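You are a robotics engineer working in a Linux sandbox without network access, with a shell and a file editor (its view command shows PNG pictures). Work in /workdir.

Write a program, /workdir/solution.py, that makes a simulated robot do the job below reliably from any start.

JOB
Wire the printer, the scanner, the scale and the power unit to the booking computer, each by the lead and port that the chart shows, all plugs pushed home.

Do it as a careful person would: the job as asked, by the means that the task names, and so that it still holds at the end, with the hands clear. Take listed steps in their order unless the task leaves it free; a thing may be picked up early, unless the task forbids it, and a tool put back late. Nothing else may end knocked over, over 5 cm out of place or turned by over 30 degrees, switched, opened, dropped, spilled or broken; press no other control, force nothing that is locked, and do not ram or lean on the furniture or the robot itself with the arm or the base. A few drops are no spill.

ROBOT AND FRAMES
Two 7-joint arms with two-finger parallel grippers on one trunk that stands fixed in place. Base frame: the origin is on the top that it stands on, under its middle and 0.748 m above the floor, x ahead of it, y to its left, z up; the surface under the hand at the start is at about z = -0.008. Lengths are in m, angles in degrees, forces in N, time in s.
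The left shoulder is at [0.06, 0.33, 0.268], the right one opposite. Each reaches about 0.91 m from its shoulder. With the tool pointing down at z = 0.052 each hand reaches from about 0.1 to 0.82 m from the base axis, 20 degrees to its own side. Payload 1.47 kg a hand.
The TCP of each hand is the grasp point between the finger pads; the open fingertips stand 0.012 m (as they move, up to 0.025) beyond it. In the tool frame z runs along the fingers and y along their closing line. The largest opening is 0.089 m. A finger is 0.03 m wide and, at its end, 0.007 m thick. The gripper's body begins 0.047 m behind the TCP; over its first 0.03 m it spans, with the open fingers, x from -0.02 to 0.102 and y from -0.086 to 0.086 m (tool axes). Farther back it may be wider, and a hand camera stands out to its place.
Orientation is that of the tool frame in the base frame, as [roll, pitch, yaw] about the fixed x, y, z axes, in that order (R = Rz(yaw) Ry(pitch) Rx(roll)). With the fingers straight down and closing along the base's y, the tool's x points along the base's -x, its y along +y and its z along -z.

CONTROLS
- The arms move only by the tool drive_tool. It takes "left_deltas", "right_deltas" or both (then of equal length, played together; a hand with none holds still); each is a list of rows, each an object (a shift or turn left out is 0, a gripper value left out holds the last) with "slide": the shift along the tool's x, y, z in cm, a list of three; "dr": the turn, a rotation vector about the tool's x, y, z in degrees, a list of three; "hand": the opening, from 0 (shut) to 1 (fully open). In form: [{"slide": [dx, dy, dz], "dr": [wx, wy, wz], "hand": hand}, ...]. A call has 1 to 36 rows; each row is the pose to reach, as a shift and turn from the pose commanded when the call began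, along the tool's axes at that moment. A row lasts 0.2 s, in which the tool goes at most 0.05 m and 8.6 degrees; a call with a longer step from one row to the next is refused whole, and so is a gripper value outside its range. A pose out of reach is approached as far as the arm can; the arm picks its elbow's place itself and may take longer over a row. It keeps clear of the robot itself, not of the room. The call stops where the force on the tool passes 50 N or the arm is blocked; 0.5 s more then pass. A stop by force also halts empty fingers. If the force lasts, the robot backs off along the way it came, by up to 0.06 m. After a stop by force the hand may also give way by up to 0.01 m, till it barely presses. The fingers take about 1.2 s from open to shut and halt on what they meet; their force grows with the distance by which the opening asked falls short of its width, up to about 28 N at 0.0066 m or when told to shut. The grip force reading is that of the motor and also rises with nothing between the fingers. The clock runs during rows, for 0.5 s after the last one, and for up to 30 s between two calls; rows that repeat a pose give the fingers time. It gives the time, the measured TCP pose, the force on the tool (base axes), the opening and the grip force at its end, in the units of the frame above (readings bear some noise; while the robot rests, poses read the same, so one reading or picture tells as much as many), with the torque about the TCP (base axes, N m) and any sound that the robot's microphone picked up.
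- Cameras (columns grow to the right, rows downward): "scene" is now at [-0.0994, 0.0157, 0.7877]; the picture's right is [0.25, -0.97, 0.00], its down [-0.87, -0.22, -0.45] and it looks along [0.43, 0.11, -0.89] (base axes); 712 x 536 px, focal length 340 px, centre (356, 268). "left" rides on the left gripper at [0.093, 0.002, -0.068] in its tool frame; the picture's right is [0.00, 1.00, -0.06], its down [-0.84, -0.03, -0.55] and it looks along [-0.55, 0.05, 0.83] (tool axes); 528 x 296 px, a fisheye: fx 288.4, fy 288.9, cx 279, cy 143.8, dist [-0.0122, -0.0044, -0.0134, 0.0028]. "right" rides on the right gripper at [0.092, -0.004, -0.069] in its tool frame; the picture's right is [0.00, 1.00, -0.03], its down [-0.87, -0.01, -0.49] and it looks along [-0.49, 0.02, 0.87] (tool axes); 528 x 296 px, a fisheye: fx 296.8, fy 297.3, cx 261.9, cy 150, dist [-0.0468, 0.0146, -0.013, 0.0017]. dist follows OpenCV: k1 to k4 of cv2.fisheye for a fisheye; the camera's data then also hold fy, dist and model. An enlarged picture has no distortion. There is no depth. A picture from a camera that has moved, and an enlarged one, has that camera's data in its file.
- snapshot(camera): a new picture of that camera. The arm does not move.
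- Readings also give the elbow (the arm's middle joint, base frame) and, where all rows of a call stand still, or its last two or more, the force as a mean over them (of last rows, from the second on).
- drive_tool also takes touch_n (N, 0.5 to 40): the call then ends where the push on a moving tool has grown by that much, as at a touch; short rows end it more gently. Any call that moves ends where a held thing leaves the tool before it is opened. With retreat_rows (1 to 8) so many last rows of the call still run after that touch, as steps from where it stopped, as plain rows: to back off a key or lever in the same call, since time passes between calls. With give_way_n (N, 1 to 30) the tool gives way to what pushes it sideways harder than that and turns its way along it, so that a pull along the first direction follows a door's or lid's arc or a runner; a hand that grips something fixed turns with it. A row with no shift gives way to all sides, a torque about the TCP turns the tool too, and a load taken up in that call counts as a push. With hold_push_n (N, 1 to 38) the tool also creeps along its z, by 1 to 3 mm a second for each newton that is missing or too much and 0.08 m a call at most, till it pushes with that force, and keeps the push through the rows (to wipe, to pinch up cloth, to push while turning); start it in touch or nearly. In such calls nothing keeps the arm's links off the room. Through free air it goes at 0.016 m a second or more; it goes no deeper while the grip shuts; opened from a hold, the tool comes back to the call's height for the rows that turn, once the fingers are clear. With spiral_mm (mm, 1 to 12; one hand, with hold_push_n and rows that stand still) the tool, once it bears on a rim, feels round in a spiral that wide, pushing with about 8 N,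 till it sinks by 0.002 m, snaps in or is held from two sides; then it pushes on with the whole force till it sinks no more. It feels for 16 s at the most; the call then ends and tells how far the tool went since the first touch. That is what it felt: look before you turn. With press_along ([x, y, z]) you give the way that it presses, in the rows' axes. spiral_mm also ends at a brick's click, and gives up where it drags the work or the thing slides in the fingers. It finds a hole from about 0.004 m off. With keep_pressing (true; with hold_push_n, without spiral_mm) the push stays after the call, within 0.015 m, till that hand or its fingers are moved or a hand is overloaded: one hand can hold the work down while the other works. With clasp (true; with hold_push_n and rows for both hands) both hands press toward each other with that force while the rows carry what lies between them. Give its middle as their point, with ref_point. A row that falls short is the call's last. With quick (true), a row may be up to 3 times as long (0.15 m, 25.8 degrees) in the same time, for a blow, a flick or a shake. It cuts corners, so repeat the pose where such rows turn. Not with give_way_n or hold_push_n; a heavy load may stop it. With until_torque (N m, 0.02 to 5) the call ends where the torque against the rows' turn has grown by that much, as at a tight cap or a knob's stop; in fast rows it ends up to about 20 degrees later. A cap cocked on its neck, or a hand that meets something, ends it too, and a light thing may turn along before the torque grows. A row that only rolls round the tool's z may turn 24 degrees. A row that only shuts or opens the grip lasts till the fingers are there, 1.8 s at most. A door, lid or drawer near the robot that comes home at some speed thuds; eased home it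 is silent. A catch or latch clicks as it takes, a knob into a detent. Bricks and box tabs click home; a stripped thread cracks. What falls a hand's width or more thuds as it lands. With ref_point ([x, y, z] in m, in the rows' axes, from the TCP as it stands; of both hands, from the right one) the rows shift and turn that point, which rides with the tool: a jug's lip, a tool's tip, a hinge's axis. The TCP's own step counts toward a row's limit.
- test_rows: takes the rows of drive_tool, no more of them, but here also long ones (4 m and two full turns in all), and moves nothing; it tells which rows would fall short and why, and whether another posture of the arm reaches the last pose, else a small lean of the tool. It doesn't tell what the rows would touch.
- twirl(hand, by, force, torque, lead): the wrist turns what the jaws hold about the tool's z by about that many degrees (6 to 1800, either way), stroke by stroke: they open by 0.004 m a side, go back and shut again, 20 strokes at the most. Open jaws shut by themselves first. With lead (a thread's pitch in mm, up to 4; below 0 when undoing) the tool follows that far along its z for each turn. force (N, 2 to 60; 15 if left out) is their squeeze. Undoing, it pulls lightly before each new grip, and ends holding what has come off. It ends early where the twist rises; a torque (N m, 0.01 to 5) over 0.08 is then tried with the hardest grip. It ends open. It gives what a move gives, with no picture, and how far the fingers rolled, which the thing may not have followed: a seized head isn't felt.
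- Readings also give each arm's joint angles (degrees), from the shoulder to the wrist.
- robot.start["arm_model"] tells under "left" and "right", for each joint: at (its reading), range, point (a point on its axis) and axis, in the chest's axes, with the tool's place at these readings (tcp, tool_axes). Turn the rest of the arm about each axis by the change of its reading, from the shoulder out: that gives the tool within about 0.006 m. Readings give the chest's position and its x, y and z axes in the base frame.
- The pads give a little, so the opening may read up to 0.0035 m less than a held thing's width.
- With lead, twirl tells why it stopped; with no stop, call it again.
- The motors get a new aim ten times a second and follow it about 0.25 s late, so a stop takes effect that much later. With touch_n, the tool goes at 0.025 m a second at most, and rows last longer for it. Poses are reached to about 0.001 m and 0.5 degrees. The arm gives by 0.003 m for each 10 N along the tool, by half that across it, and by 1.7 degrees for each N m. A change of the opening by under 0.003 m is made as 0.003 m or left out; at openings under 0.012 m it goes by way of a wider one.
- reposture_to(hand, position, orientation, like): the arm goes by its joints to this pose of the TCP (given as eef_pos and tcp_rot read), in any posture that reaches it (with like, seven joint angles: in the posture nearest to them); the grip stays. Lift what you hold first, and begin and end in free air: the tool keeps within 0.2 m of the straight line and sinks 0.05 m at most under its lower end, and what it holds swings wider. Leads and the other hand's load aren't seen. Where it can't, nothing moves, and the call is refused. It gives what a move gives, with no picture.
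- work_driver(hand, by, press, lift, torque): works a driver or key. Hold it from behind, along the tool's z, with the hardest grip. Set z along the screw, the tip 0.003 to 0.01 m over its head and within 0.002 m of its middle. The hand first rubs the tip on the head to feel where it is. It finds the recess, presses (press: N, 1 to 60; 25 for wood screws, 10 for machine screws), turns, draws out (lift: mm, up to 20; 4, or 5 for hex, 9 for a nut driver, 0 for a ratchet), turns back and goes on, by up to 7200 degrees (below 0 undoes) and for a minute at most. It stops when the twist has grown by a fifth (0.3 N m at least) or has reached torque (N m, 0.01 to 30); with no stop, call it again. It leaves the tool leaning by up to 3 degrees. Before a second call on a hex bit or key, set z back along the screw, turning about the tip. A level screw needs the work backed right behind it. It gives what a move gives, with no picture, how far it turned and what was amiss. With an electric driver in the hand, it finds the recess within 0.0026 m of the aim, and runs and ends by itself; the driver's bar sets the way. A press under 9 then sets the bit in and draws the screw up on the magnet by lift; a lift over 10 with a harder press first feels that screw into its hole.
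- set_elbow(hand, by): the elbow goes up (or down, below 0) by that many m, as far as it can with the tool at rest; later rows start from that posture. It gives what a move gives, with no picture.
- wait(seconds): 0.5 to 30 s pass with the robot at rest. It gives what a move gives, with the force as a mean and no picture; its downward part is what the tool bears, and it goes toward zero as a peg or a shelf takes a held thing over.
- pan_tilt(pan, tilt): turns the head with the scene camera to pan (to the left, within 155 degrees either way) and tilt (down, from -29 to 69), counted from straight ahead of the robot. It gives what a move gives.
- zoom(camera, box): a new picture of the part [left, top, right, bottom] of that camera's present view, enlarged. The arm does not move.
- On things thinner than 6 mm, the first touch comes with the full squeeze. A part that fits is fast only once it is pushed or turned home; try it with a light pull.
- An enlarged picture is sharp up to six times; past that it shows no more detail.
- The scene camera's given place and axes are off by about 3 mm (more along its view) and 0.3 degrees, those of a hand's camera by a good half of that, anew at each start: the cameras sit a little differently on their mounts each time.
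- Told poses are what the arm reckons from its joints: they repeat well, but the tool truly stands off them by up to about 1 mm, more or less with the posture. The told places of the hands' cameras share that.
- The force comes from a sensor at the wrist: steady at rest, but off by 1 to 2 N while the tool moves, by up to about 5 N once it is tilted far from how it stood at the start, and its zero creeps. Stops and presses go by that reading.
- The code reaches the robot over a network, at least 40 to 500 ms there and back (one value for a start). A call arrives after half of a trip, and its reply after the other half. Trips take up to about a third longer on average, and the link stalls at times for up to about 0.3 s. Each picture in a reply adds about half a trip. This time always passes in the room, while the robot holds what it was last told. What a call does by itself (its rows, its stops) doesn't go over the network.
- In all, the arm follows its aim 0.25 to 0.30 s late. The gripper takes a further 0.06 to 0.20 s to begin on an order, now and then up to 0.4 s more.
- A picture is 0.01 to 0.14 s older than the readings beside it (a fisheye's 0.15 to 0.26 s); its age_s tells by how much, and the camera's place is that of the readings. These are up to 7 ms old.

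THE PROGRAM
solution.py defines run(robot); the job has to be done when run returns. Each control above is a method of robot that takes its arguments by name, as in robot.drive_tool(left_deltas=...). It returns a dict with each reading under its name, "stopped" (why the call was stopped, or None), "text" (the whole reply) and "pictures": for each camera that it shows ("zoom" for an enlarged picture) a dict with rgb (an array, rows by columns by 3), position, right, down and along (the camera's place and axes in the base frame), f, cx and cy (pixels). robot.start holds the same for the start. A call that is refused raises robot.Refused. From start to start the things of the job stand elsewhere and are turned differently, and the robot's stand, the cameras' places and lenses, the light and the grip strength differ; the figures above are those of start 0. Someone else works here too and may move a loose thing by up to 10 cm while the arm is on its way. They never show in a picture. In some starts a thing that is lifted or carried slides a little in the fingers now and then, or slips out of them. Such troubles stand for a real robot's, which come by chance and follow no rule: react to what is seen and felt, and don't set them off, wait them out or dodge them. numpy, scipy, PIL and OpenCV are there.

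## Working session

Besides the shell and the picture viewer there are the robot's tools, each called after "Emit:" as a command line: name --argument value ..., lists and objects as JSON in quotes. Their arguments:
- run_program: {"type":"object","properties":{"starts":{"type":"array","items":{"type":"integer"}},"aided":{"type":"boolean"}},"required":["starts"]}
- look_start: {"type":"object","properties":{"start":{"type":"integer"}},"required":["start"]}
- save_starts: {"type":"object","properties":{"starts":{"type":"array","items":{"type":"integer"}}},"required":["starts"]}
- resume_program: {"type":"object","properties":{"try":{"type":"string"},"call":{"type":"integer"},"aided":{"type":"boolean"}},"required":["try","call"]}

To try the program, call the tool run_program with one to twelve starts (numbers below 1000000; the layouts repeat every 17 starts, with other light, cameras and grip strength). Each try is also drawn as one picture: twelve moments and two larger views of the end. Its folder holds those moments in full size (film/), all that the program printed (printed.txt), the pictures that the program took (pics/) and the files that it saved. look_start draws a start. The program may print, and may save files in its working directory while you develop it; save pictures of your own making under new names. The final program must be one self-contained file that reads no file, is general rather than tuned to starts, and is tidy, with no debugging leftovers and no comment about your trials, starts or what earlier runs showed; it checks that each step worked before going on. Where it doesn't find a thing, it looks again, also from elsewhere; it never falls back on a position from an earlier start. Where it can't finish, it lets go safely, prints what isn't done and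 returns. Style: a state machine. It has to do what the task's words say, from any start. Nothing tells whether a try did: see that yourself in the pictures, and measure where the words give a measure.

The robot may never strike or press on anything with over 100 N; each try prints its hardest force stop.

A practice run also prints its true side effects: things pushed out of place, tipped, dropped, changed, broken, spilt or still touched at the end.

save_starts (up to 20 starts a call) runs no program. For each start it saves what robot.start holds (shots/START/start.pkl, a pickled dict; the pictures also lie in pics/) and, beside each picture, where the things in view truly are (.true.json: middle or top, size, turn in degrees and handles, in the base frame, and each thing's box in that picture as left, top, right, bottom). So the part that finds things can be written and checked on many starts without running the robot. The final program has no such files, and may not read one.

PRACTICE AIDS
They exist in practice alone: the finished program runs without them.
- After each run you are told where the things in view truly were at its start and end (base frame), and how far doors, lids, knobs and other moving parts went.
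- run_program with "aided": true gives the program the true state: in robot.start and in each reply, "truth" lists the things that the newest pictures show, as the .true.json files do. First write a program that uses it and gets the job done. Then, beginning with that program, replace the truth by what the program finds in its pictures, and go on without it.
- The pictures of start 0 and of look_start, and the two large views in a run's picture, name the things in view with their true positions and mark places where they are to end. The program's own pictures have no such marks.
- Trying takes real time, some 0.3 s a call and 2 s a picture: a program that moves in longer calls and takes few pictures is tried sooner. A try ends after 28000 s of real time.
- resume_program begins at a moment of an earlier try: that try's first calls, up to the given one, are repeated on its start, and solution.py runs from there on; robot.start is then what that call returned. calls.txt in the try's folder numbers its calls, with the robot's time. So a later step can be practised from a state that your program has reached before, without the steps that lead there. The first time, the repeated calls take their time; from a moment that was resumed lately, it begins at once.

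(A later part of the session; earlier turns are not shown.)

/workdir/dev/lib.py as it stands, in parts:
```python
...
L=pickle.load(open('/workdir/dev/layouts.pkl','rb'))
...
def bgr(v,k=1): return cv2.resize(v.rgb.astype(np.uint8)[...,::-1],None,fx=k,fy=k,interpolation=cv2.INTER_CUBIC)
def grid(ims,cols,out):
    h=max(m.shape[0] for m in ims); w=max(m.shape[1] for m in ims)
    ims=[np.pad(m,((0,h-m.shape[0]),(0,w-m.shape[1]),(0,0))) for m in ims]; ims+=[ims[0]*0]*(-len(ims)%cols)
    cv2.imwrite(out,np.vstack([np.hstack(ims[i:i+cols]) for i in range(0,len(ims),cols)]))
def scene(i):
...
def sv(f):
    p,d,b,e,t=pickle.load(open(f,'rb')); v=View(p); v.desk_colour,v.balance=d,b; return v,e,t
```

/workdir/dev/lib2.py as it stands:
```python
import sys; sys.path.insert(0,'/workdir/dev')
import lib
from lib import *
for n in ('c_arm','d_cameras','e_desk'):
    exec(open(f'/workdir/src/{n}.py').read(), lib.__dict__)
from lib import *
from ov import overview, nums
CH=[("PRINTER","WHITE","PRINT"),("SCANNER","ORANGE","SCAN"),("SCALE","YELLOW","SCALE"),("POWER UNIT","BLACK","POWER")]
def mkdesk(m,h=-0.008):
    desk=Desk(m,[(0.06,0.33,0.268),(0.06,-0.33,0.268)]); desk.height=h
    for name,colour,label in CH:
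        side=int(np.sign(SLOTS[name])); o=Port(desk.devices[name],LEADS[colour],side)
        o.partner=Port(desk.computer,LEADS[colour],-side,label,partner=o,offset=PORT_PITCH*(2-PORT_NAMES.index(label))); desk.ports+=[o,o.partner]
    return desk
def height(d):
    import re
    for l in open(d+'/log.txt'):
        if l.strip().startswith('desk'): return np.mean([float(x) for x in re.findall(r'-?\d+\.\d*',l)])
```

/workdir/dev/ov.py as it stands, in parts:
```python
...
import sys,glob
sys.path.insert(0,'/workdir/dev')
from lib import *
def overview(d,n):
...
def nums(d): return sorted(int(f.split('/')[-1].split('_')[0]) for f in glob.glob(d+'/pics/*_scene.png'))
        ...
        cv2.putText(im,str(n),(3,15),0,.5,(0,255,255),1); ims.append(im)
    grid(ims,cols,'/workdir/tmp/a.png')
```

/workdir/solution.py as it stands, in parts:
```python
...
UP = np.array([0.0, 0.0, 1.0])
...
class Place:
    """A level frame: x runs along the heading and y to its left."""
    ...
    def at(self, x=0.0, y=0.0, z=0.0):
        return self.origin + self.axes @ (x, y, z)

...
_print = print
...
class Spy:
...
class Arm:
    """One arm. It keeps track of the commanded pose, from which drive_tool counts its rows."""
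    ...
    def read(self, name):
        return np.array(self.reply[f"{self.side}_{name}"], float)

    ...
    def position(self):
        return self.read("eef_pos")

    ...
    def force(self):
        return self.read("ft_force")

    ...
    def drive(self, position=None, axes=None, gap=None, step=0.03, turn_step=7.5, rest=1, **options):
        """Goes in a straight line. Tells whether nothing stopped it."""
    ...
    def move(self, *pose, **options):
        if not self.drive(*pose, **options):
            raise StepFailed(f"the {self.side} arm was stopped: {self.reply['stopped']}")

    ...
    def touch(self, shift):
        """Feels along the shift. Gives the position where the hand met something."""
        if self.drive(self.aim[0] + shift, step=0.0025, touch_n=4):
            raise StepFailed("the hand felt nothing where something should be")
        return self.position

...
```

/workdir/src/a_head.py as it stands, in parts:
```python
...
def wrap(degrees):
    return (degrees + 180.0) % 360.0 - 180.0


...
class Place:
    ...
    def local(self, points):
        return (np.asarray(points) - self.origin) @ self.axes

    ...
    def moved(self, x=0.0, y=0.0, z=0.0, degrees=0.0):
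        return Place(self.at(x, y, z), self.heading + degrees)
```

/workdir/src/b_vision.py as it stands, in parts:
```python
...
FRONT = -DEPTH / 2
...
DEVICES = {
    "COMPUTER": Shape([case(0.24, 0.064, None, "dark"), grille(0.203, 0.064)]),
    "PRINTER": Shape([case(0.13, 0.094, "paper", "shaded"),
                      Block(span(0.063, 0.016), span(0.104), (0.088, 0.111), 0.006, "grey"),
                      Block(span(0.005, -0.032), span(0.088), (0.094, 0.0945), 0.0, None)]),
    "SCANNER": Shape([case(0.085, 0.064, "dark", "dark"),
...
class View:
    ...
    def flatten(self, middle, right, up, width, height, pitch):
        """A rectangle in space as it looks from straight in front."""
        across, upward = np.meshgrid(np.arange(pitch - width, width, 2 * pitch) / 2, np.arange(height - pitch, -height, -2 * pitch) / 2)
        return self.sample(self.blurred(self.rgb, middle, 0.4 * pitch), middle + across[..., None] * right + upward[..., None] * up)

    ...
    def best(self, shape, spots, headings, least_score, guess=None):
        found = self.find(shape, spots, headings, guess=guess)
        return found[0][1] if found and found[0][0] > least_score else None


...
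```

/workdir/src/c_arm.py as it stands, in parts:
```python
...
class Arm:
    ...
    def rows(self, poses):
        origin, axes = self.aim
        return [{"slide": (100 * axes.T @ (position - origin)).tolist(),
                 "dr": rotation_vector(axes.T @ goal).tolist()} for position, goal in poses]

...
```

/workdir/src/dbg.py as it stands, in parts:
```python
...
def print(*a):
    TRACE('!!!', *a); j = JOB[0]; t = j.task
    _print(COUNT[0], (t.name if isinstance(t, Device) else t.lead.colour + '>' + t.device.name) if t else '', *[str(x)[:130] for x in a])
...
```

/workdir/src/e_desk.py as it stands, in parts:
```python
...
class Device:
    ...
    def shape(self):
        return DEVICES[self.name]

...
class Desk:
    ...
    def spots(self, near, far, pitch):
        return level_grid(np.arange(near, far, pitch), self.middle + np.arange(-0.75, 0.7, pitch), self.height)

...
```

```bash
cd /workdir && for s in 17 24; do grep -A3 "push_plug WHITE>PRINTER" runs/016_start$s/log.txt | grep -E "^   (push|blocked)" | cut -c1-250; done; echo; grep -A9 "push_plug WHITE>PRINTER" runs/017_start17/log.txt | grep -E "^   (push|blocked)" | sed -n 17,24p | cut -c1-150;  echo; grep -A9 "push_plug WHITE>PRINTER" runs/017_start24/log.txt | grep -E "^   (push|blocked)" | head -8 | cut -c1-150; echo;  grep -A9 "push_plug WHITE>COMP" runs/017_start31/log.txt | grep -E "^   (push|blocked)" | head -8 | cut -c1-150
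```

```text
   push -2.4:-0 -0.3:1 0.5:2 0.9:5 1.0:7 1.9:8 2.1:11 2.5:12 4.0:13 4.2:14 4.7:16 4.8:20 4.8:22 9.5:15 [9.5 1.9 0.2]
   push -1.7:-0 -0.0:1 0.7:2 1.2:5 1.2:6 1.7:7 2.2:9 2.5:10 2.5:11 2.8:14 2.9:15 6.9:12 7.0:14 7.2:16 7.2:18 7.2:20 8.1:21 8.2:22 8.2:25 12.3:20 [12.3  4.2  0. ]

   blocked -1.9:-0 -1.0:0 0.1:0 0.8:3 1.1:6 1.3:8 1.9:8 2.3:11 2.6:13 2.9:15 2.9:17 [0.7 0.1]
   blocked -2.4:-0 -0.4:-0 0.6:2 1.3:4 1.7:6 2.0:8 2.6:11 2.6:13 [ 0.8 -1.2]
   blocked -2.1:-0 -0.2:1 0.5:3 0.8:4 1.3:6 1.4:7 2.3:9 2.7:10 2.8:13 [0.7 1.8]
   blocked -1.8:-0 -0.7:0 0.4:4 1.1:3 1.8:6 1.9:7 2.4:11 2.7:13 [-0.9  0.3]
   blocked -2.7:-0 -1.7:-0 0.5:0 0.2:3 0.3:6 0.4:9 0.4:11 [ 0.2 -1. ]
   blocked -2.3:-0 -1.2:-0 0.5:1 0.7:3 0.8:6 1.5:7 2.1:9 2.6:10 2.9:14 3.1:16 [ 0.7 -2.4]
   blocked -2.0:-0 -0.9:-0 0.4:2 0.3:4 0.4:9 0.3:11 [-0.7 -0.2]
   blocked -2.5:-0 -1.4:0 0.5:1 0.6:4 0.6:7 0.7:11 [-0.2 -1.3]

   blocked -1.6:-0 -0.8:0 0.4:2 1.0:3 0.8:5 1.0:8 1.4:10 2.2:10 2.5:11 [0.8 0.1]
   blocked -2.3:-0 -0.8:0 0.5:2 0.5:3 0.6:6 0.7:8 0.7:10 [-1.   0.4]
   blocked -2.1:-0 -0.8:-0 0.9:0 1.2:4 1.2:4 1.2:8 1.4:8 1.5:9 [0.4 1.3]
   blocked -1.8:-0 -0.6:0 0.2:1 1.2:2 1.4:5 1.8:7 2.3:8 2.3:8 2.8:11 2.9:12 [-0.5 -0.3]
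   blocked -2.3:-0 -0.1:-0 0.8:1 0.8:3 0.9:5 1.1:8 0.7:10 [-0.4 -0.3]
   blocked -2.2:-0 -1.3:0 0.2:1 0.3:4 0.4:6 0.4:8 0.3:9 [-0.2 -0.3]
   blocked -1.5:-0 -0.2:0 0.2:3 0.5:4 0.5:7 0.6:9 0.7:10 [-0.4  0.6]
   blocked -2.3:-0 -0.6:0 0.1:1 0.3:4 0.3:6 0.4:8 0.2:10 [ 0.  -0.8]
```

```bash
cd /workdir && cat > dev/pushes.py <<'E'
import sys,glob,re
for d in sorted(glob.glob(f'/workdir/runs/{sys.argv[1]}_start*')):
    n={}
    for l in open(d+'/log.txt'):
        w=l.split()
        if l[0].isdigit(): t=' '.join(w[3:]); c=w[0]
        elif w[0] in('push','blocked') and re.search(sys.argv[2],t):
            n[t]=n.get(t,0)+1
            if n[t]<=int(sys.argv[3]): print(d.split('start')[1],c,t[0]+'>'+t.split('>')[1][:4],w[0][0],' '.join(w[3:]))
E
python dev/pushes.py 017 'WHITE|ORANGE' 2; grep -B1 "seated SCALE" runs/017_start17/log.txt | cut -c1-900; grep -n "def draw_plug_out" -A18 tmp/src_016/*job.py | tail -9 | cut -c1-170
```

```text
17 333 O>SCAN b -0.1:1 0.7:5 1.2:5 1.9:7 2.1:9 2.4:10 3.4:12 3.5:13 [0.7 0.1]
17 333 O>SCAN p 0.2:2 1.8:2 2.5:3 3.2:3 3.4:5 3.7:10 3.9:11 4.2:14 4.8:15 4.9:15 8.9:10* 8.9:14* 9.0:18* 9.0:20* [ 0.3 -1.5]
17 468 W>PRIN b 0.5:3 1.0:5 1.2:6 1.8:9 1.9:10 [0.5 0.4]
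17 468 W>PRIN b -0.1:3 0.7:6 0.9:7 1.9:9 2.1:11 [ 0.4 -1.1]
17 1050 W>COMP p 0.1:1 1.6:5 1.7:5 2.1:5 2.7:9 2.9:8 3.8:10 4.0:11 4.5:12 4.4:13 8.2:10* 9.2:11* 9.3:13* 9.3:15* 9.3:18* [-0.5 0. ]
23 393 O>SCAN p 1.2:2 1.9:3 2.6:5 3.1:6 3.8:8 4.8:10 5.0:10 7.1:9 8.8:8* 9.2:11* 9.2:15* 9.3:16* 9.3:18* 9.3:21* [0.5 0.1]
23 452 W>PRIN p 0.4:1 1.5:3 1.8:3 2.3:5 2.7:8 3.6:10 4.1:11 4.9:14 5.1:16 9.2:10* 9.3:14* 9.3:17* 9.3:18* [0.2 0.2]
23 576 O>COMP p 0.9:3 1.2:3 2.1:5 2.1:7 2.5:9 3.2:10 3.6:11 4.1:14 4.2:13 5.1:15 5.1:16 8.7:13* 8.8:15* 8.8:17* 8.8:19* [1. 0.]
23 814 W>COMP p 0.9:2 1.7:4 2.1:4 2.5:6 2.6:7 3.7:9 4.0:9 5.0:11 5.0:13 5.1:13 8.6:9* 9.1:11* 9.1:15* 9.1:16* 9.1:17* 9.1:19* [0.7 0.1]
24 392 O>SCAN p -0.2:2 -0.1:3 1.7:4 1.8:5 2.5:6 2.3:7 2.5:8 3.7:10 4.2:12 4.2:12 5.2:13 7.9:10* 9.1:12* 9.1:14* 9.2:15* 9.1:18* [ 0.1 -0.3]
24 455 W>PRIN b 0.4:2 1.0:3 0.8:5 1.0:8 1.4:10 2.2:10 2.5:11 [0.8 0.1]
24 455 W>PRIN b 0.5:2 0.5:3 0.6:6 0.7:8 0.7:10 [-1. 0.4]
24 957 O>COMP p 0.7:2 2.0:4 2.5:4 2.9:7 4.0:8 4.7:10 5.2:10 5.4:12 9.0:8* 9.2:11* 9.3:16* 9.4:18* [-0.9 0.5]
31 568 O>SCAN p 0.3:2 1.1:4 1.7:6 2.1:6 2.8:10 4.0:9 4.3:11 5.0:14 5.3:14 5.5:17 9.7:10* 9.9:15* 9.9:14* 10.0:20* [-0.2 0.1]
31 676 W>PRIN p 0.7:2 1.7:3 2.2:6 3.0:7 3.3:8 3.8:9 5.8:9 6.2:12 8.5:9* 8.8:12* 8.8:15* 8.8:17* 8.8:21* [ 0.8 -0.1]
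31 815 O>COMP b -0.1:1 0.8:3 1.4:4 1.8:6 2.5:7 2.9:10 2.9:11 [0.6 0.5]
31 815 O>COMP b 0.7:2 1.2:4 1.6:5 2.0:8 2.3:10 2.4:12 [ 0. -0.8]
31 994 W>COMP b 0.3:2 1.0:3 1.2:5 1.6:6 2.5:6 2.9:8 3.0:10 [ 0.1 -0.8]
31 994 W>COMP b 1.1:0 0.9:3 1.9:3 1.9:5 2.5:7 2.6:10 [ 0.4 -1.8]
   press 2.8:0/-0 3.7:4/-0 3.7:11/-0 3.7:17/-1 8.1:12/-1 12.2:10/1 14.2:12/1 17.2:13/-0 20.9:12/-0 21.7:16/0 21.8:22/-1 21.8:28/-0 21.8:34/-1
   seated SCALE [  -4.9 -220.7    0. ] 0.79
237-            if self.clearance((position, axes), 0.0) < 0.004:
238-                position = position + 0.03 * away
239-        arm.move((*position[:2], arm.aim[0][2]), gap=0.0)
240-        arm.move(position + 0.012 * UP, touch_n=8)
241-        top = arm.touch(-0.02 * UP)
242-        arm.move(top - 0.0013 * UP)
243-        arm.drive(arm.aim[0] + away, step=0.005, touch_n=15)
244-        return self.choose
245-
```

```bash
cd /workdir && N=2300 python dev/lg.py 017 23,31 | sed 's/\(blk [-0-9.:]* | \)\{7\}/blk*8 /g'
```

```text
== 23 (layout 6) L0 R0  29 COMPUTE: R0  80 SCALE: R0  98 SCANNER: LIFT L0 L1  139 PRINTER: LIFT L0 L0  181 POWER U: LIFT R0 R0 
229 O>SCANN: DRAW L0 way out 52 [-38 14] | 
245 Y>SCALE: R0 push 10.8:14 13.4:22* [0.6 0] | 
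302 B>POWER: R1 blk 2.2:11 | push 7.7:17 9.9:18* [1 -1.2] | 
366 O>SCANN: L2 push 7.1:9 9.3:21* [0.5 0.1] | 
421 W>PRINT: L2f push 5.1:16 9.3:18* [0.2 0.2] | 
483 B>COMPU: L1 blk 1.5:10 | push 7.4:13 9.4:19* [0.2 -1.2] | 
548 O>COMPU: R0 push 5.1:16 8.8:19* [1 0] | 
605 Y>COMPU: L1 ahead 3 tips 1.4 | !!! fetch_plug: the left arm was stopped: stopped in row 1 (left hand): the force on the tool changed by as much as was  | moved COMPUTER [-95.8 -32 0] 13.7 | moved SCANNER [-12.8 -18.4 0] 24.9 |  637 COMPUTE: R0 !!! seat_device: the device's front is not there |  718 COMPUTE: L0 
767 Y>COMPU: DRAW R0 way out 161 [-23 19] | 
785 W>COMPU: R0 push 5.1:13 9.1:19* [0.7 0.1] | 
845 Y>COMPU: L1 push 10.7:11 13.1:19* [0.5 0.1] | !!! All plugs are home. |  900 t1682
== 31 (layout 14) L0 R1  30 COMPUTE: R0  74 SCALE: R0  99 SCANNER: R0  123 PRINTER: LIFT L0 L1 port 0.03 [0 -11.8 -4] | !!! find_ports: a port is not where it should be |  174 PRINTER: LIFT L0 L1  212 POWER U: R1 seated POWER UNIT [-2.9 -372.9 0] 2.36 | port 0.85 [0 3.8 -1.8] | 
240 Y>COMPU: DRAW R0 way out 29 [-40 0] | 
256 Y>SCALE: DRAW R1 way out 38 [-50 0] | 265 STOP tool passed its limit  | 
272 Y>SCALE: R1 ahead 0.0 tips 7.9 | push 9.9:15 12.9:21* [0.8 0.1] | 
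331 Y>COMPU: DRAW L0 way out 35 [-40 69] | 
347 B>POWER: R3f push 9.6:15 11.5:22* [-1.4 -0.3] | moved POWER UNIT [1.6 1.1 0] 2.6 | 
412 O>SCANN: DRAW R0 refused right [54 -6 -1 101 2 85 -78] [85 8 -5 100 1 72 -102] | L3f short:row 1: the arm would meet the robot's body; s | L3f short:row 1: the arm would meet the robot's body; s | REEL R0 refused right [69 -8 -22 104 2 85 -37] [95 5 -22 105 2 71 -48] | R0 reel [0.205 0.145 -0.007] [0.06 -0.177 0] | 
468 W>PRINT: SEARCH L0 search 0.46 [(0.32, [0.19, 0.37]), (0.19, [0.22, 0.15])] | L2f short:row 1: the arm would meet the robot's body; s | SHIFT R0 refused right [68 -5 -17 101 3 86 -19] [98 9 -20 100 3 72 -24] | R0 posture right [83 2 -18 100 3 79 69] [71 2 -6 101 3 79 69] None | refused right [74 5 -3 100 2 75 113] [98 9 -20 100 3 72 156] | R0 refused right [81 7 -6 100 2 73 45] [89 8 -13 100 3 73 10] | R0 refused right [81 7 -6 100 2 73 45] [73 7 3 100 0 73 29] | L2f short:row 1: the arm would meet the robot's body; s | L2f short:row 1: the arm would meet the robot's body; s | REEL R0 reel [0.217 0.199 -0.007] [-0.066 -0.195 0] | 
541 O>SCANN: L1 push 5.5:17 10.0:20* [-0.2 0.1] | moved SCANNER [1.4 -0.8 0] 2.9 | 
596 W>PRINT: SHIFT R0 refused right [54 -7 -2 103 0 85 116] [78 7 1 102 -0 71 156] | R1 posture right [90 1 -26 102 4 78 133] [59 1 5 102 3 78 134] None | refused right [90 6 -20 102 6 75 142] [125 10 -50 102 8 72 150] | L3f 
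644 W>PRINT: L3f push 6.2:12 8.8:21* [0.8 -0.1] | 
707 B>COMPU: L0 push 5.6:21 9.4:19* [0.6 0] | 
764 Y>COMPU: L0 plug 0.67 [-2 -5] 0 T[2.6 -0.2 -0.3] 0.8 90 | DRAW L0 way out 50 [-28 -10] | 
786 O>COMPU: R0 ahead 15 tips 3.9 | blk 2.9:11 | blk 2.4:12 | blk 2.5:10 | blk 2.6:12 | blk 0.1:10 | blk 0.2:13 | push 4.9:17 9.3:21* [0.6 1.9] | in at 0.0 -0.0028 | 
907 Y>COMPU: L0 out 9.4 | port 0.98 [0 -4 -2.8] | push 9.1:24 1 1491 t2500
```

```bash
cd /workdir && python dev/ov.py 017 23; python dev/ov.py 017 17; cat > dev/ov2.py <<'E'
# ov2.py cols width  run:start:num[:y:w] ...  (num = nearest overview at/after call)
import sys,glob
sys.path.insert(0,'/workdir/dev')
from ov import *
cols,w=int(sys.argv[1]),int(sys.argv[2]); ims=[]
for a in sys.argv[3:]:
    p=a.split(':'); d=glob.glob(f'/workdir/runs/{p[0]}_start{p[1]}')[0]
    for n in p[2].split(','):
        n=min(nums(d)[1:],key=lambda k:abs(k-int(n))); v,m=overview(d,n)
        y=float(p[3]) if len(p)>3 else m-0.06; W=float(p[4]) if len(p)>4 else 0.95
        im=v.flatten(np.array([.32,y,0.005]),np.array([0,-1,0]),np.array([1,0,0]),W,.38,W/w).astype(np.uint8)[...,::-1].copy()
        cv2.putText(im,f'{p[1]}:{n}',(3,15),0,.5,(0,255,255),1); ims.append(im)
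grid(ims,cols,'/workdir/tmp/a.png')
E
python dev/ov2.py 3 520 017:23:550,620,650:0.14:0.65 017:17:1040,1100,1140:0.14:0.65; ls runs/017_start23/06*.pkl runs/017_start17/1[01]*.pkl
```

```text
[0, 4, 34, 265, 282, 342, 409, 466, 530, 597, 655, 688, 771, 821, 839, 900, 956]
[0, 4, 33, 264, 281, 344, 415, 476, 605, 621, 738, 754, 883, 899, 1019, 1078, 1135, 1175, 1228, 1277, 1298, 1314, 1330, 1394, 1432, 1448]
runs/017_start17/1027_plug.pkl
runs/017_start17/1036_held.pkl
runs/017_start17/1050_aim.pkl
runs/017_start17/1083_plug.pkl
runs/017_start17/1094_held.pkl
runs/017_start17/1108_aim.pkl
runs/017_start17/1123_device.pkl
runs/017_start17/1176_device.pkl
runs/017_start23/0609_plug.pkl
runs/017_start23/0620_held.pkl
runs/017_start23/0641_device.pkl
```

```bash
cd /workdir && python dev/ov2.py 3 520 017:23:530,655,688:0.14:0.65 017:17:1078,1135,1175:0.14:0.65 && cat > dev/pk.py <<'E'
# pk.py cols width files... -> tmp/b.png
import sys; sys.path.insert(0,'/workdir/dev')
from lib import *
ims=[]
for f in sys.argv[3:]:
    v,e,t=sv(f); im=bgr(v,int(sys.argv[2])/v.rgb.shape[1]); cv2.putText(im,f.split('start')[1][:-4],(3,15),0,.5,(0,255,255),1); ims.append(im)
grid(ims,int(sys.argv[1]),'/workdir/tmp/b.png')
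E
python dev/pk.py 5 312 runs/017_start23/06{09,20}*.pkl runs/017_start17/{1083,1094,1108}*.pkl && python -c "
import cv2,numpy as np
cv2.imwrite('tmp/a.png',np.vstack([cv2.imread('tmp/a.png'),cv2.imread('tmp/b.png')]))"
```

```text
(no output)
```

View /workdir/tmp/a.png

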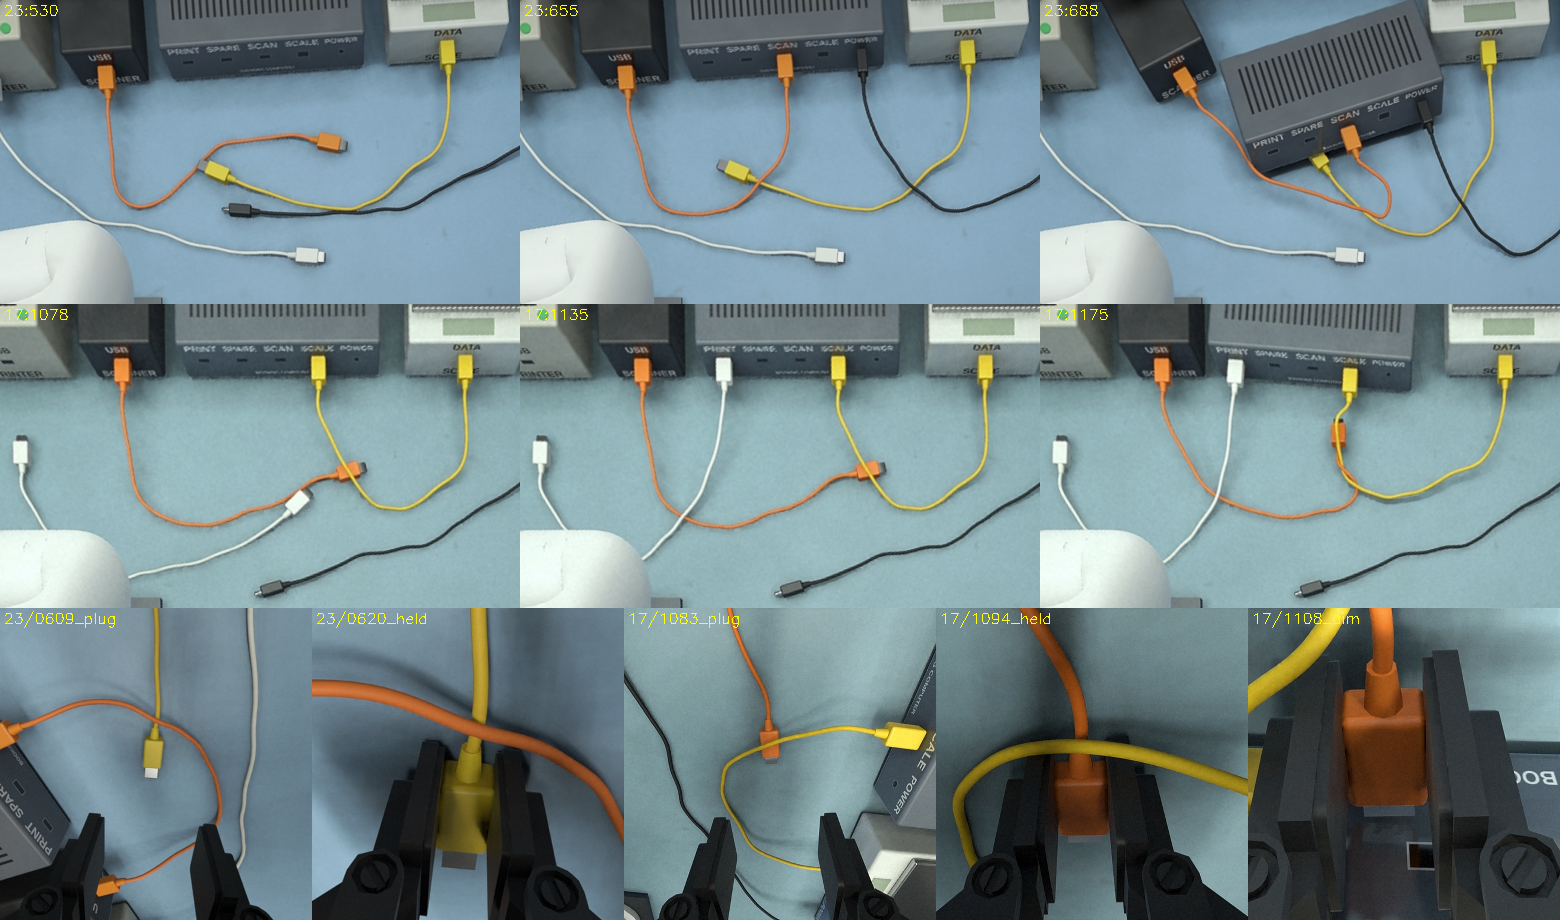

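```bash
cd /workdir && ls runs/017_start17/00*device.pkl runs/017_start31/0[12]*device.pkl | tr '\n' ' '; sed -n '/^123 /,/^240 /p' runs/017_start31/log.txt | cut -c1-200 | grep -v begin; python dev/pk.py 4 400 runs/017_start17/007*device.pkl runs/017_start31/01[2-9]*device.pkl runs/017_start31/02*device.pkl runs/017_start17/11*device.pkl
```

```text
runs/017_start17/0033_device.pkl runs/017_start17/0079_device.pkl runs/017_start31/0105_device.pkl runs/017_start31/0130_device.pkl runs/017_start31/0151_device.pkl runs/017_start31/0178_device.pkl runs/017_start31/0199_device.pkl runs/017_start31/0219_device.pkl 123 t224 lift_device PRINTER
   look [ 2.3 -4. ] 0.4
145 t266 seat_device PRINTER
   look [-3.1 -4.1] -0.5
   press 1.8:0/-0 2.5:5/-0 5.7:5/-1 5.7:13/-1 7.1:14/-1 7.2:20/-1 7.1:28/-1 7.1:35/1
   seated PRINTER [ -1.  325.9   0. ] 2.36
164 t297 find_ports PRINTER
   port 0.03 [  0.  -11.8  -4. ]
   !!! find_ports: a port is not where it should be
166 t299 recover PRINTER
167 t301 choose 
174 t308 lift_device PRINTER
   look [ 4.9 -3.2] -0.6
193 t344 seat_device PRINTER
   look [-0.4 -0.1] -0.1
   press 1.4:0/0 2.3:4/-0 2.3:11/-1 5.4:11/0 5.4:18/-1 5.4:24/2
   seated PRINTER [  0.1 329.9   0. ] 2.36
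210 t371 find_ports PRINTER
   port 0.96 [ 0.   1.2 -2.2]
212 t373 seat_device POWER UNIT
   look [-0.5 -1.5] 0.2
   press 3.5:0/0 6.1:1/-0 6.4:8/-0 6.7:13/-0 6.7:22/-1 7.0:28/-2 7.2:38/-2
   seated POWER UNIT [  -2.9 -372.9    0. ] 2.36
231 t408 find_ports POWER UNIT
   port 0.85 [ 0.   3.8 -1.8]
233 t410 choose 
   options WP1.5/0.00 WC16.1/0.57 OS1.4/0.31 OC12.3/0.38 YS-1.0/0.60 YC-1.0/0.51 BP8.0/0.56 BC11.3/0.52
240 t417 approach_plug YELLOW>COMPUTER
```

View /workdir/tmp/b.png

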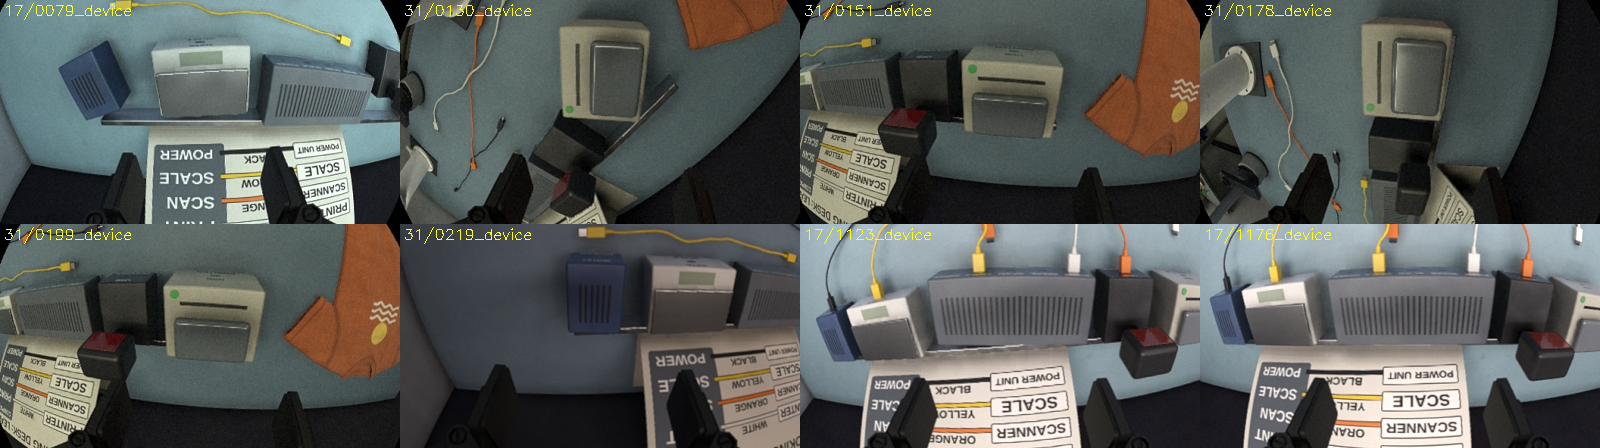

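```bash
cd /workdir && sed -n 260,267p runs/017_start31/calls.txt | cut -c1-150; cat src/t_common.py | head -30; grep -n "^     26[0-9] " runs/017_start31/log.txt | cut -c1-140
```

```text
260 465.6 s zoom
261 468.2 s drive_tool
262 469.8 s drive_tool
263 474.8 s drive_tool
264 476.0 s drive_tool
265 478.2 s drive_tool
266 479.5 s drive_tool
267 481.7 s drive_tool
class T:
    def __init__(s,robot):
        s.robot=robot; s.arms=[Arm(robot,h) for h in('left','right')]
        for a in s.arms: a.park()
    def begin(s,route,arms=None,flip=None):
        route=[(np.array([*route[0][0][:2],max(TRAVEL_HEIGHT,route[0][0][2])]),route[0][1])]+route
        c=[(a.linkage.route_strain(q,route),i,q) for i,a in enumerate(s.arms) if arms is None or a.side in arms for q in a.linkage.postures(*route[0]) if flip is None or (q[5]<0)==flip]
        for cost,i,q in sorted(c,key=lambda t:t[0])[:4]:
            if cost==np.inf: break
            a=s.arms[i]; s.arms[1-i].park(); print('cost',round(cost,2))
            if a.take_posture(q) and a.can_follow(route[1:]): return a
        raise StepFailed('no posture')
    def snap(s,a,name):
        r=s.robot.snapshot(camera=a if isinstance(a,str) else a.side); pickle.dump(r,open(name+'.pkl','wb')); return r
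    def zoom(s,a,P,k,name):
        v=s.robot.start['pictures'][a.side]; p0=np.array(s.robot.start[a.side+'_eef_pos']); R0=Rotation.from_euler('xyz',s.robot.start[a.side+'_tcp_rot'],degrees=True).as_matrix()
        p,R=a.pose; Q=p0+R0@R.T@(P-p)-v['position']; x,y,z=Q@v['right'],Q@v['down'],Q@v['along']; r=np.hypot(x,y); d=np.arctan2(r,z)/r
        u,w=v['cx']+v['f']*x*d,v['cy']+v['f']*y*d; h=264/k; u=np.clip(u,h,528-h); w=np.clip(w,h,296-h)
        r=s.robot.zoom(camera=a.side,box=[int(u-h),int(w-h),int(u+h),int(w+h)]); pickle.dump(r,open(name+'.pkl','wb')); return r
80:     265 r [338.4, -349.9, 30.9] e [21.6, 0.3, 1.4] F [0.8, -0.4, -0.3] 0.0 stopped in row 8 (right hand): the force on the tool passed i
82:     266 r [360.0, -349.6, 72.3] e [0.3, 0.1, 0.2] F [0.4, -0.3, -0.4] 0.0  ['stops so far: 1, the hardest at 50 N']
83:     267 r [360.0, -349.6, 270.0] e [-0.3, -0.2, 0.4] F [0.8, -0.3, -0.2] 0.0  ['stops so far: 1, the hardest at 50 N']
```

```bash
cd /workdir && cat > tmp/x1.py <<'E'
def run(robot):
    robot=Spy(robot); arm=Arm(robot,'right'); z0=None
    def plug():
        r=robot.snapshot(camera='right')
        c=[t for t in r['truth'] if t['name']=='yellow plug']
        t=min(c,key=lambda t:t['centre'][1]); return Place(np.array(t['centre']),t['yaw']+90),t
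    top=arm.position[2]; ax=arm.aim[1]
    arm.move(arm.position+.06*UP); home=plug()[0].origin-(.02,0,0)
    for name,depth,lean,kw in (('d1.3',.0013,0,dict(step=.005,touch_n=15)),('d3',.003,0,dict(step=.005,touch_n=15)),('hold6',0,0,dict(step=.005,hold_push_n=6)),('d3slow',.003,0,dict(step=.002,touch_n=15)),('hold6slow',0,0,dict(step=.0025,hold_push_n=6))):
        out=[]
        for k in range(6):
            p,t=plug(); goal=home+((-.05,0,0) if k%2==0 else (0,0,0)); sh=(goal-p.origin)*(1,1,0)
            q=p.at(-.0015)+(-.004,0,0)
            arm.move((*q[:2],top+.008),ax)
            try:
                arm.move(arm.touch(-.02*UP)-depth*UP); f0=arm.force[2]
                ok=arm.drive(arm.aim[0]+sh,**kw); f=arm.force[2]; s=arm.reply['stopped']
            except Exception as e: s=str(e); f=f0=0
            arm.aim=(arm.position,ax); arm.move(arm.position+.06*UP)
            e=(plug()[0].origin-goal)[:2]*1000
            out.append(f"{np.linalg.norm(sh)*1e3:.0f}mm F{f0:.0f}/{f:.0f} e{np.hypot(*e):.0f}"+(' STOP '+s[50:80] if s else ''))
        _print(name,' | '.join(out))
E
cat > dev/exp.py <<'E'
import sys
s=''.join(open(f'/workdir/src/{n}.py').read()+'\n' for n in('a_head','dbg','b_vision','c_arm','d_cameras','e_desk','f_job'))+open(sys.argv[1]).read()
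compile(s,'s','exec'); open('/workdir/solution.py','w').write(s)
E
python dev/exp.py tmp/x1.py
```

```text
(no output)
```

Emit:
resume_program --try "017_start31" --call 264 --aided true

```text
start 31: the program ran to its end; ended at 771 s after 215 calls; force stops 3, the hardest at 50 N; side effects: none; picture: runs/018_start31/film.png
truly, at the start (base frame, m): white lead middle [0.172, 0.155, -0.002]; white plug middle [0.188, 0.374, -0.001], turned 18.0 degrees; white plug middle [0.125, -0.057, -0.001], turned -156.0 degrees; orange lead middle [0.228, 0.104, -0.003]; orange plug middle [0.164, 0.305, -0.001], turned 18.0 degrees; orange plug middle [0.291, -0.098, -0.001], turned -162.0 degrees; yellow lead middle [0.384, -0.148, -0.003]; yellow plug middle [0.383, 0.056, 0.001], turned 0.0 degrees; yellow plug middle [0.386, -0.351, 0.001], turned -180.0 degrees; black lead middle [0.286, -0.12, -0.003]; black plug middle [0.315, 0.124, 0.0], turned 6.0 degrees; black plug middle [0.249, -0.362, 0.0], turned 162.0 degrees; desk scanner middle [0.454, 0.212, 0.077], turned -91.0 degrees; desk scale middle [0.457, -0.202, 0.029], turned -89.0 degrees; wiring chart middle [0.632, -0.059, 0.126], turned -88.0 degrees; booking computer middle [0.465, 0.02, 0.026], turned -88.0 degrees
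truly, at the end (base frame, m): white lead middle [0.172, 0.155, -0.002]; white plug middle [0.188, 0.374, -0.001], turned 18.0 degrees; white plug middle [0.125, -0.057, -0.001], turned -156.0 degrees; orange lead middle [0.228, 0.104, -0.003]; orange plug middle [0.164, 0.305, -0.001], turned 18.0 degrees; orange plug middle [0.291, -0.098, -0.001], turned -162.0 degrees; yellow lead middle [0.352, -0.148, -0.003]; yellow plug middle [0.36, 0.055, 0.001], turned -1.0 degrees; yellow plug middle [0.355, -0.352, 0.001], turned -178.0 degrees; black lead middle [0.286, -0.12, -0.003]; black plug middle [0.315, 0.124, 0.0], turned 6.0 degrees; black plug middle [0.249, -0.362, 0.0], turned 162.0 degrees; power unit middle [0.479, -0.352, 0.029], turned -91.0 degrees; desk scale middle [0.475, -0.202, 0.029], turned -88.0 degrees; booking computer middle [0.466, 0.02, 0.026], turned -88.0 degrees; wiring chart middle [0.632, -0.059, 0.126], turned -88.0 degrees
d1.3 70mm F2/0 e25 | 25mm F4/4 e15 | 35mm F3/3 e11 | 39mm F4/6 e25 | 25mm F2/3 e4 | 46mm F3/2 e29 STOP ool changed by as much as was 
d3 21mm F10/5 e4 | 46mm F10/6 e43 STOP ol changed by as much as was a | 7mm F9/6 e2 | 48mm F10/0 e44 STOP ol passed its limit at 50 N (t | 6mm F10/6 e2 | 48mm F10/5 e46 STOP ol changed by as much as was a
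hold6 4mm F0/9 e3 | 47mm F1/7 e27 | 23mm F0/6 e6 | 44mm F0/0 e35 STOP ol passed its limit at 50 N (t | 15mm F1/7 e4 | 46mm F0/8 e22
d3slow 28mm F9/6 e1 | 49mm F10/8 e44 STOP ol changed by as much as was a | 6mm F10/5 e2 | 48mm F10/9 e1 | 49mm F9/5 e2 | 48mm F10/11 e3
hold6slow 47mm F0/6 e5 | 45mm F1/1 e26 STOP ool passed its limit at 50 N ( | 24mm F1/6 e1 | 49mm F1/4 e5 | 45mm F1/6 e2 | 48mm F0/5 e11
```

```bash
cd /workdir && cat > tmp/t5.py <<'E'
import sys; sys.path.insert(0,'/workdir/dev')
from lib2 import *
print(type(L), list(L)[:3] if isinstance(L,dict) else len(L)); x=L[0] if 0 in L else list(L.values())[0]; print(str(x)[:700])
E
python tmp/t5.py; ls tmp/*.py dev | tr '\n' ' '
```

```text
<class 'dict'> [0, 1, 2]
{'white plug L': (0.209, 0.526, 81.0), 'white plug R': (0.258, 0.104, -20.0), 'orange plug L': (0.299, 0.388, 27.0), 'orange plug R': (0.302, 0.031, -83.0), 'yellow plug L': (0.37, 0.167, 85.0), 'yellow plug R': (0.335, -0.239, -95.0), 'black plug L': (0.144, 0.191, 82.0), 'black plug R': (0.287, -0.236, -38.0), 'wiring chart': (0.637, 0.001, 3.0), 'booking computer': (0.469, 0.112, 3.0), 'desk scale': (0.454, -0.111, 4.0), 'desk scanner': (0.403, 0.295, 5.0), 'waybill printer': (0.442, 0.469, 36.0)}
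tmp/aim.py tmp/col.py tmp/ik1.py tmp/r1.py tmp/r2.py tmp/r3.py tmp/r4.py tmp/r5.py tmp/t1.py tmp/t10.py tmp/t11.py tmp/t12.py tmp/t13.py tmp/t2.py tmp/t20.py tmp/t21.py tmp/t22.py tmp/t23.py tmp/t24.py tmp/t3.py tmp/t4.py tmp/t5.py tmp/t6.py tmp/t7.py tmp/t8.py tmp/t9.py tmp/truth.py tmp/truth2.py tmp/v1.py tmp/wrap.py tmp/x1.py  dev: base.py build.py ed.py exp.py layouts.pkl layouts.py lg.py lib.py lib2.py mont.py ov.py ov2.py pk.py pm.py pushes.py sm.py 
```

```bash
cd /workdir && cat > tmp/t5.py <<'E'
import sys; sys.path.insert(0,'/workdir/dev')
from lib2 import *
# row from the chart: layout 0 has the computer's centre at x=0.4715
for i in range(17):
    l=L[i]; ch=Place(np.array([*l['wiring chart'][:2],0]),l['wiring chart'][2]); c=ch.local([*l['booking computer'][:2],0])
    if i==0: dx=c[0]+0.002
    row=ch.moved(dx,c[1]); out=[]
    for k,p in l.items():
        if 'plug' in k:
            q=row.local([*p[:2],0]); d=FRONT-q[0]; b=min(np.hypot(p[0]-.06,abs(p[1])-.33),9)
            if d<.07: out.append(f"{k[0]}{k[-1]} d{d*1e3:.0f} y{q[1]*1e3:.0f} h{wrap(p[2]-row.heading):.0f}")
            if b<.2: out.append(f"[{k[0]}{k[-1]} base{b*1e3:.0f}]")
    print(i,f'{(c[0]-dx)*1e3:.0f}',row.origin[:2].round(2),'; '.join(out))
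E
python tmp/t5.py; cat > tmp/t6.py <<'E'
import sys; sys.path.insert(0,'/workdir/dev')
from lib2 import *
ims=[]
for i in range(17,34):
    v,a,z0,t=scene(i); y=L[i%17]['booking computer'][1]
    im=v.flatten(np.array([.29,y,z0]),np.array([0,-1,0]),np.array([1,0,0]),1.0,.42,1/400).astype(np.uint8)[...,::-1].copy()
    cv2.putText(im,str(i%17),(3,15),0,.5,(0,255,255),1); ims.append(im)
grid(ims,4,'tmp/a.png')
E
python tmp/t6.py
```

```text
0 -2 [0.47 0.11] yL d43 y60 h82; [bL base162]Traceback (most recent call last):
  File "/workdir/tmp/t5.py", line 5, in <module>
    l=L[i]; ch=Place(np.array([*l['wiring chart'][:2],0]),l['wiring chart'][2]); c=ch.local([*l['booking computer'][:2],0])
                                ~^^^^^^^^^^^^^^^^
KeyError: 'wiring chart'
Traceback (most recent call last):
  File "/workdir/tmp/t6.py", line 5, in <module>
    v,a,z0,t=scene(i); y=L[i%17]['booking computer'][1]
                         ~~~~~~~^^^^^^^^^^^^^^^^^^^^
KeyError: 'booking computer'
```

```bash
cd /workdir && cat > tmp/t5.py <<'E'
import sys; sys.path.insert(0,'/workdir/dev')
from lib2 import *
ims=[]; M={}
for i in range(17):
    v,a,z0,t=scene(i+17); T={x['name']:Place(np.array([*x['centre'][:2],z0]),x.get('yaw',0)+90) for x in t if 'centre' in x}
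    ch=T['wiring chart']; c=ch.local(T['booking computer'].origin)
    if i==0: dx=c[0]+0.002
    row=ch.moved(dx,c[1]); out=[]; M[i]=(row.origin,row.heading,t)
    for x in t:
        if 'plug' in x['name']:
            p=x['centre']; k=x['name']; q=row.local(p); d=FRONT-q[0]; b=np.hypot(p[0]-.06,abs(p[1])-.33)
            if d<.07: out.append(f"{k[0]} d{d*1e3:.0f} y{q[1]*1e3:.0f} h{wrap(x['yaw']+90-row.heading):.0f}")
            if b<.2: out.append(f"[{k[0]} base{b*1e3:.0f}]")
    print(i,f'{(c[0]-dx)*1e3:.0f}',row.origin[:2].round(2),'; '.join(out))
    im=v.flatten(np.array([.29,row.origin[1],z0]),np.array([0,-1,0]),np.array([1,0,0]),1.0,.42,1/400).astype(np.uint8)[...,::-1].copy()
    cv2.putText(im,str(i%17),(3,15),0,.5,(0,255,255),1); ims.append(im)
grid(ims,4,'tmp/a.png'); pickle.dump(M,open('dev/rows.pkl','wb'))
E
python tmp/t5.py
```

```text
Traceback (most recent call last):
  File "/workdir/tmp/t5.py", line 6, in <module>
    ch=T['wiring chart']; c=ch.local(T['booking computer'].origin)
       ~^^^^^^^^^^^^^^^^
KeyError: 'wiring chart'
```

```bash
cd /workdir && python - <<'E'
s=open('tmp/t5.py').read()
a=s.index("    ch=T['wiring"); b=s.index("out=[]")
s=s[:a]+"""    desk=mkdesk(a[1],z0); row=v.best(DEVICES['COMPUTER'],desk.spots(.3,.6,.01),np.arange(-12,13,12),0).moved(.004); c=[0]; dx=0
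    """+s[b:]
open('tmp/t5.py','w').write(s)
E
python tmp/t5.py
```

```text
0 0 [0.48 0.11] y d49 y60 h82; [b base162]
1 0 [ 0.46 -0.06] [w base166]; [w base173]; y d37 y-309 h-118
2 0 [ 0.48 -0.04] b d38 y88 h133
3 0 [0.46 0.13] [o base157]; y d20 y77 h86; y d48 y-328 h-94
4 0 [ 0.47 -0.04] [w base167]; o d34 y-142 h-120; y d50 y-259 h-87; b d38 y140 h65
5 0 [ 0.47 -0.06] [w base161]; y d38 y55 h78; [y base166]
6 0 [0.47 0.13] o d50 y388 h84; y d68 y-340 h-58; [b base194]
7 0 [ 0.44 -0.44] o d57 y21 h-90; b d40 y266 h92; b d22 y-228 h-88
8 0 [ 0.47 -0.02] [o base154]; y d42 y131 h88; y d55 y-276 h-92; [b base179]
9 0 [ 0.48 -0.01] y d46 y84 h57; y d52 y-311 h-90; b d68 y-437 h-38
10 0 [ 0.48 -0.02] y d57 y-280 h-20
11 0 [0.49 0.05] [w base175]; y d48 y73 h66; [b base191]
12 0 [ 0.48 -0.26] [w base153]; o d70 y305 h98; o d38 y-98 h-69; y d63 y39 h89
13 0 [0.48 0.04] [o base174]
14 0 [0.46 0.02] [w base135]; [o base107]; y d24 y39 h87; y d39 y-368 h-93; [b base192]
15 0 [0.47 0.11] [o base191]; y d62 y128 h97; [b base185]
16 0 [ 0.46 -0.41] [w base180]; o d36 y-0 h-80
```

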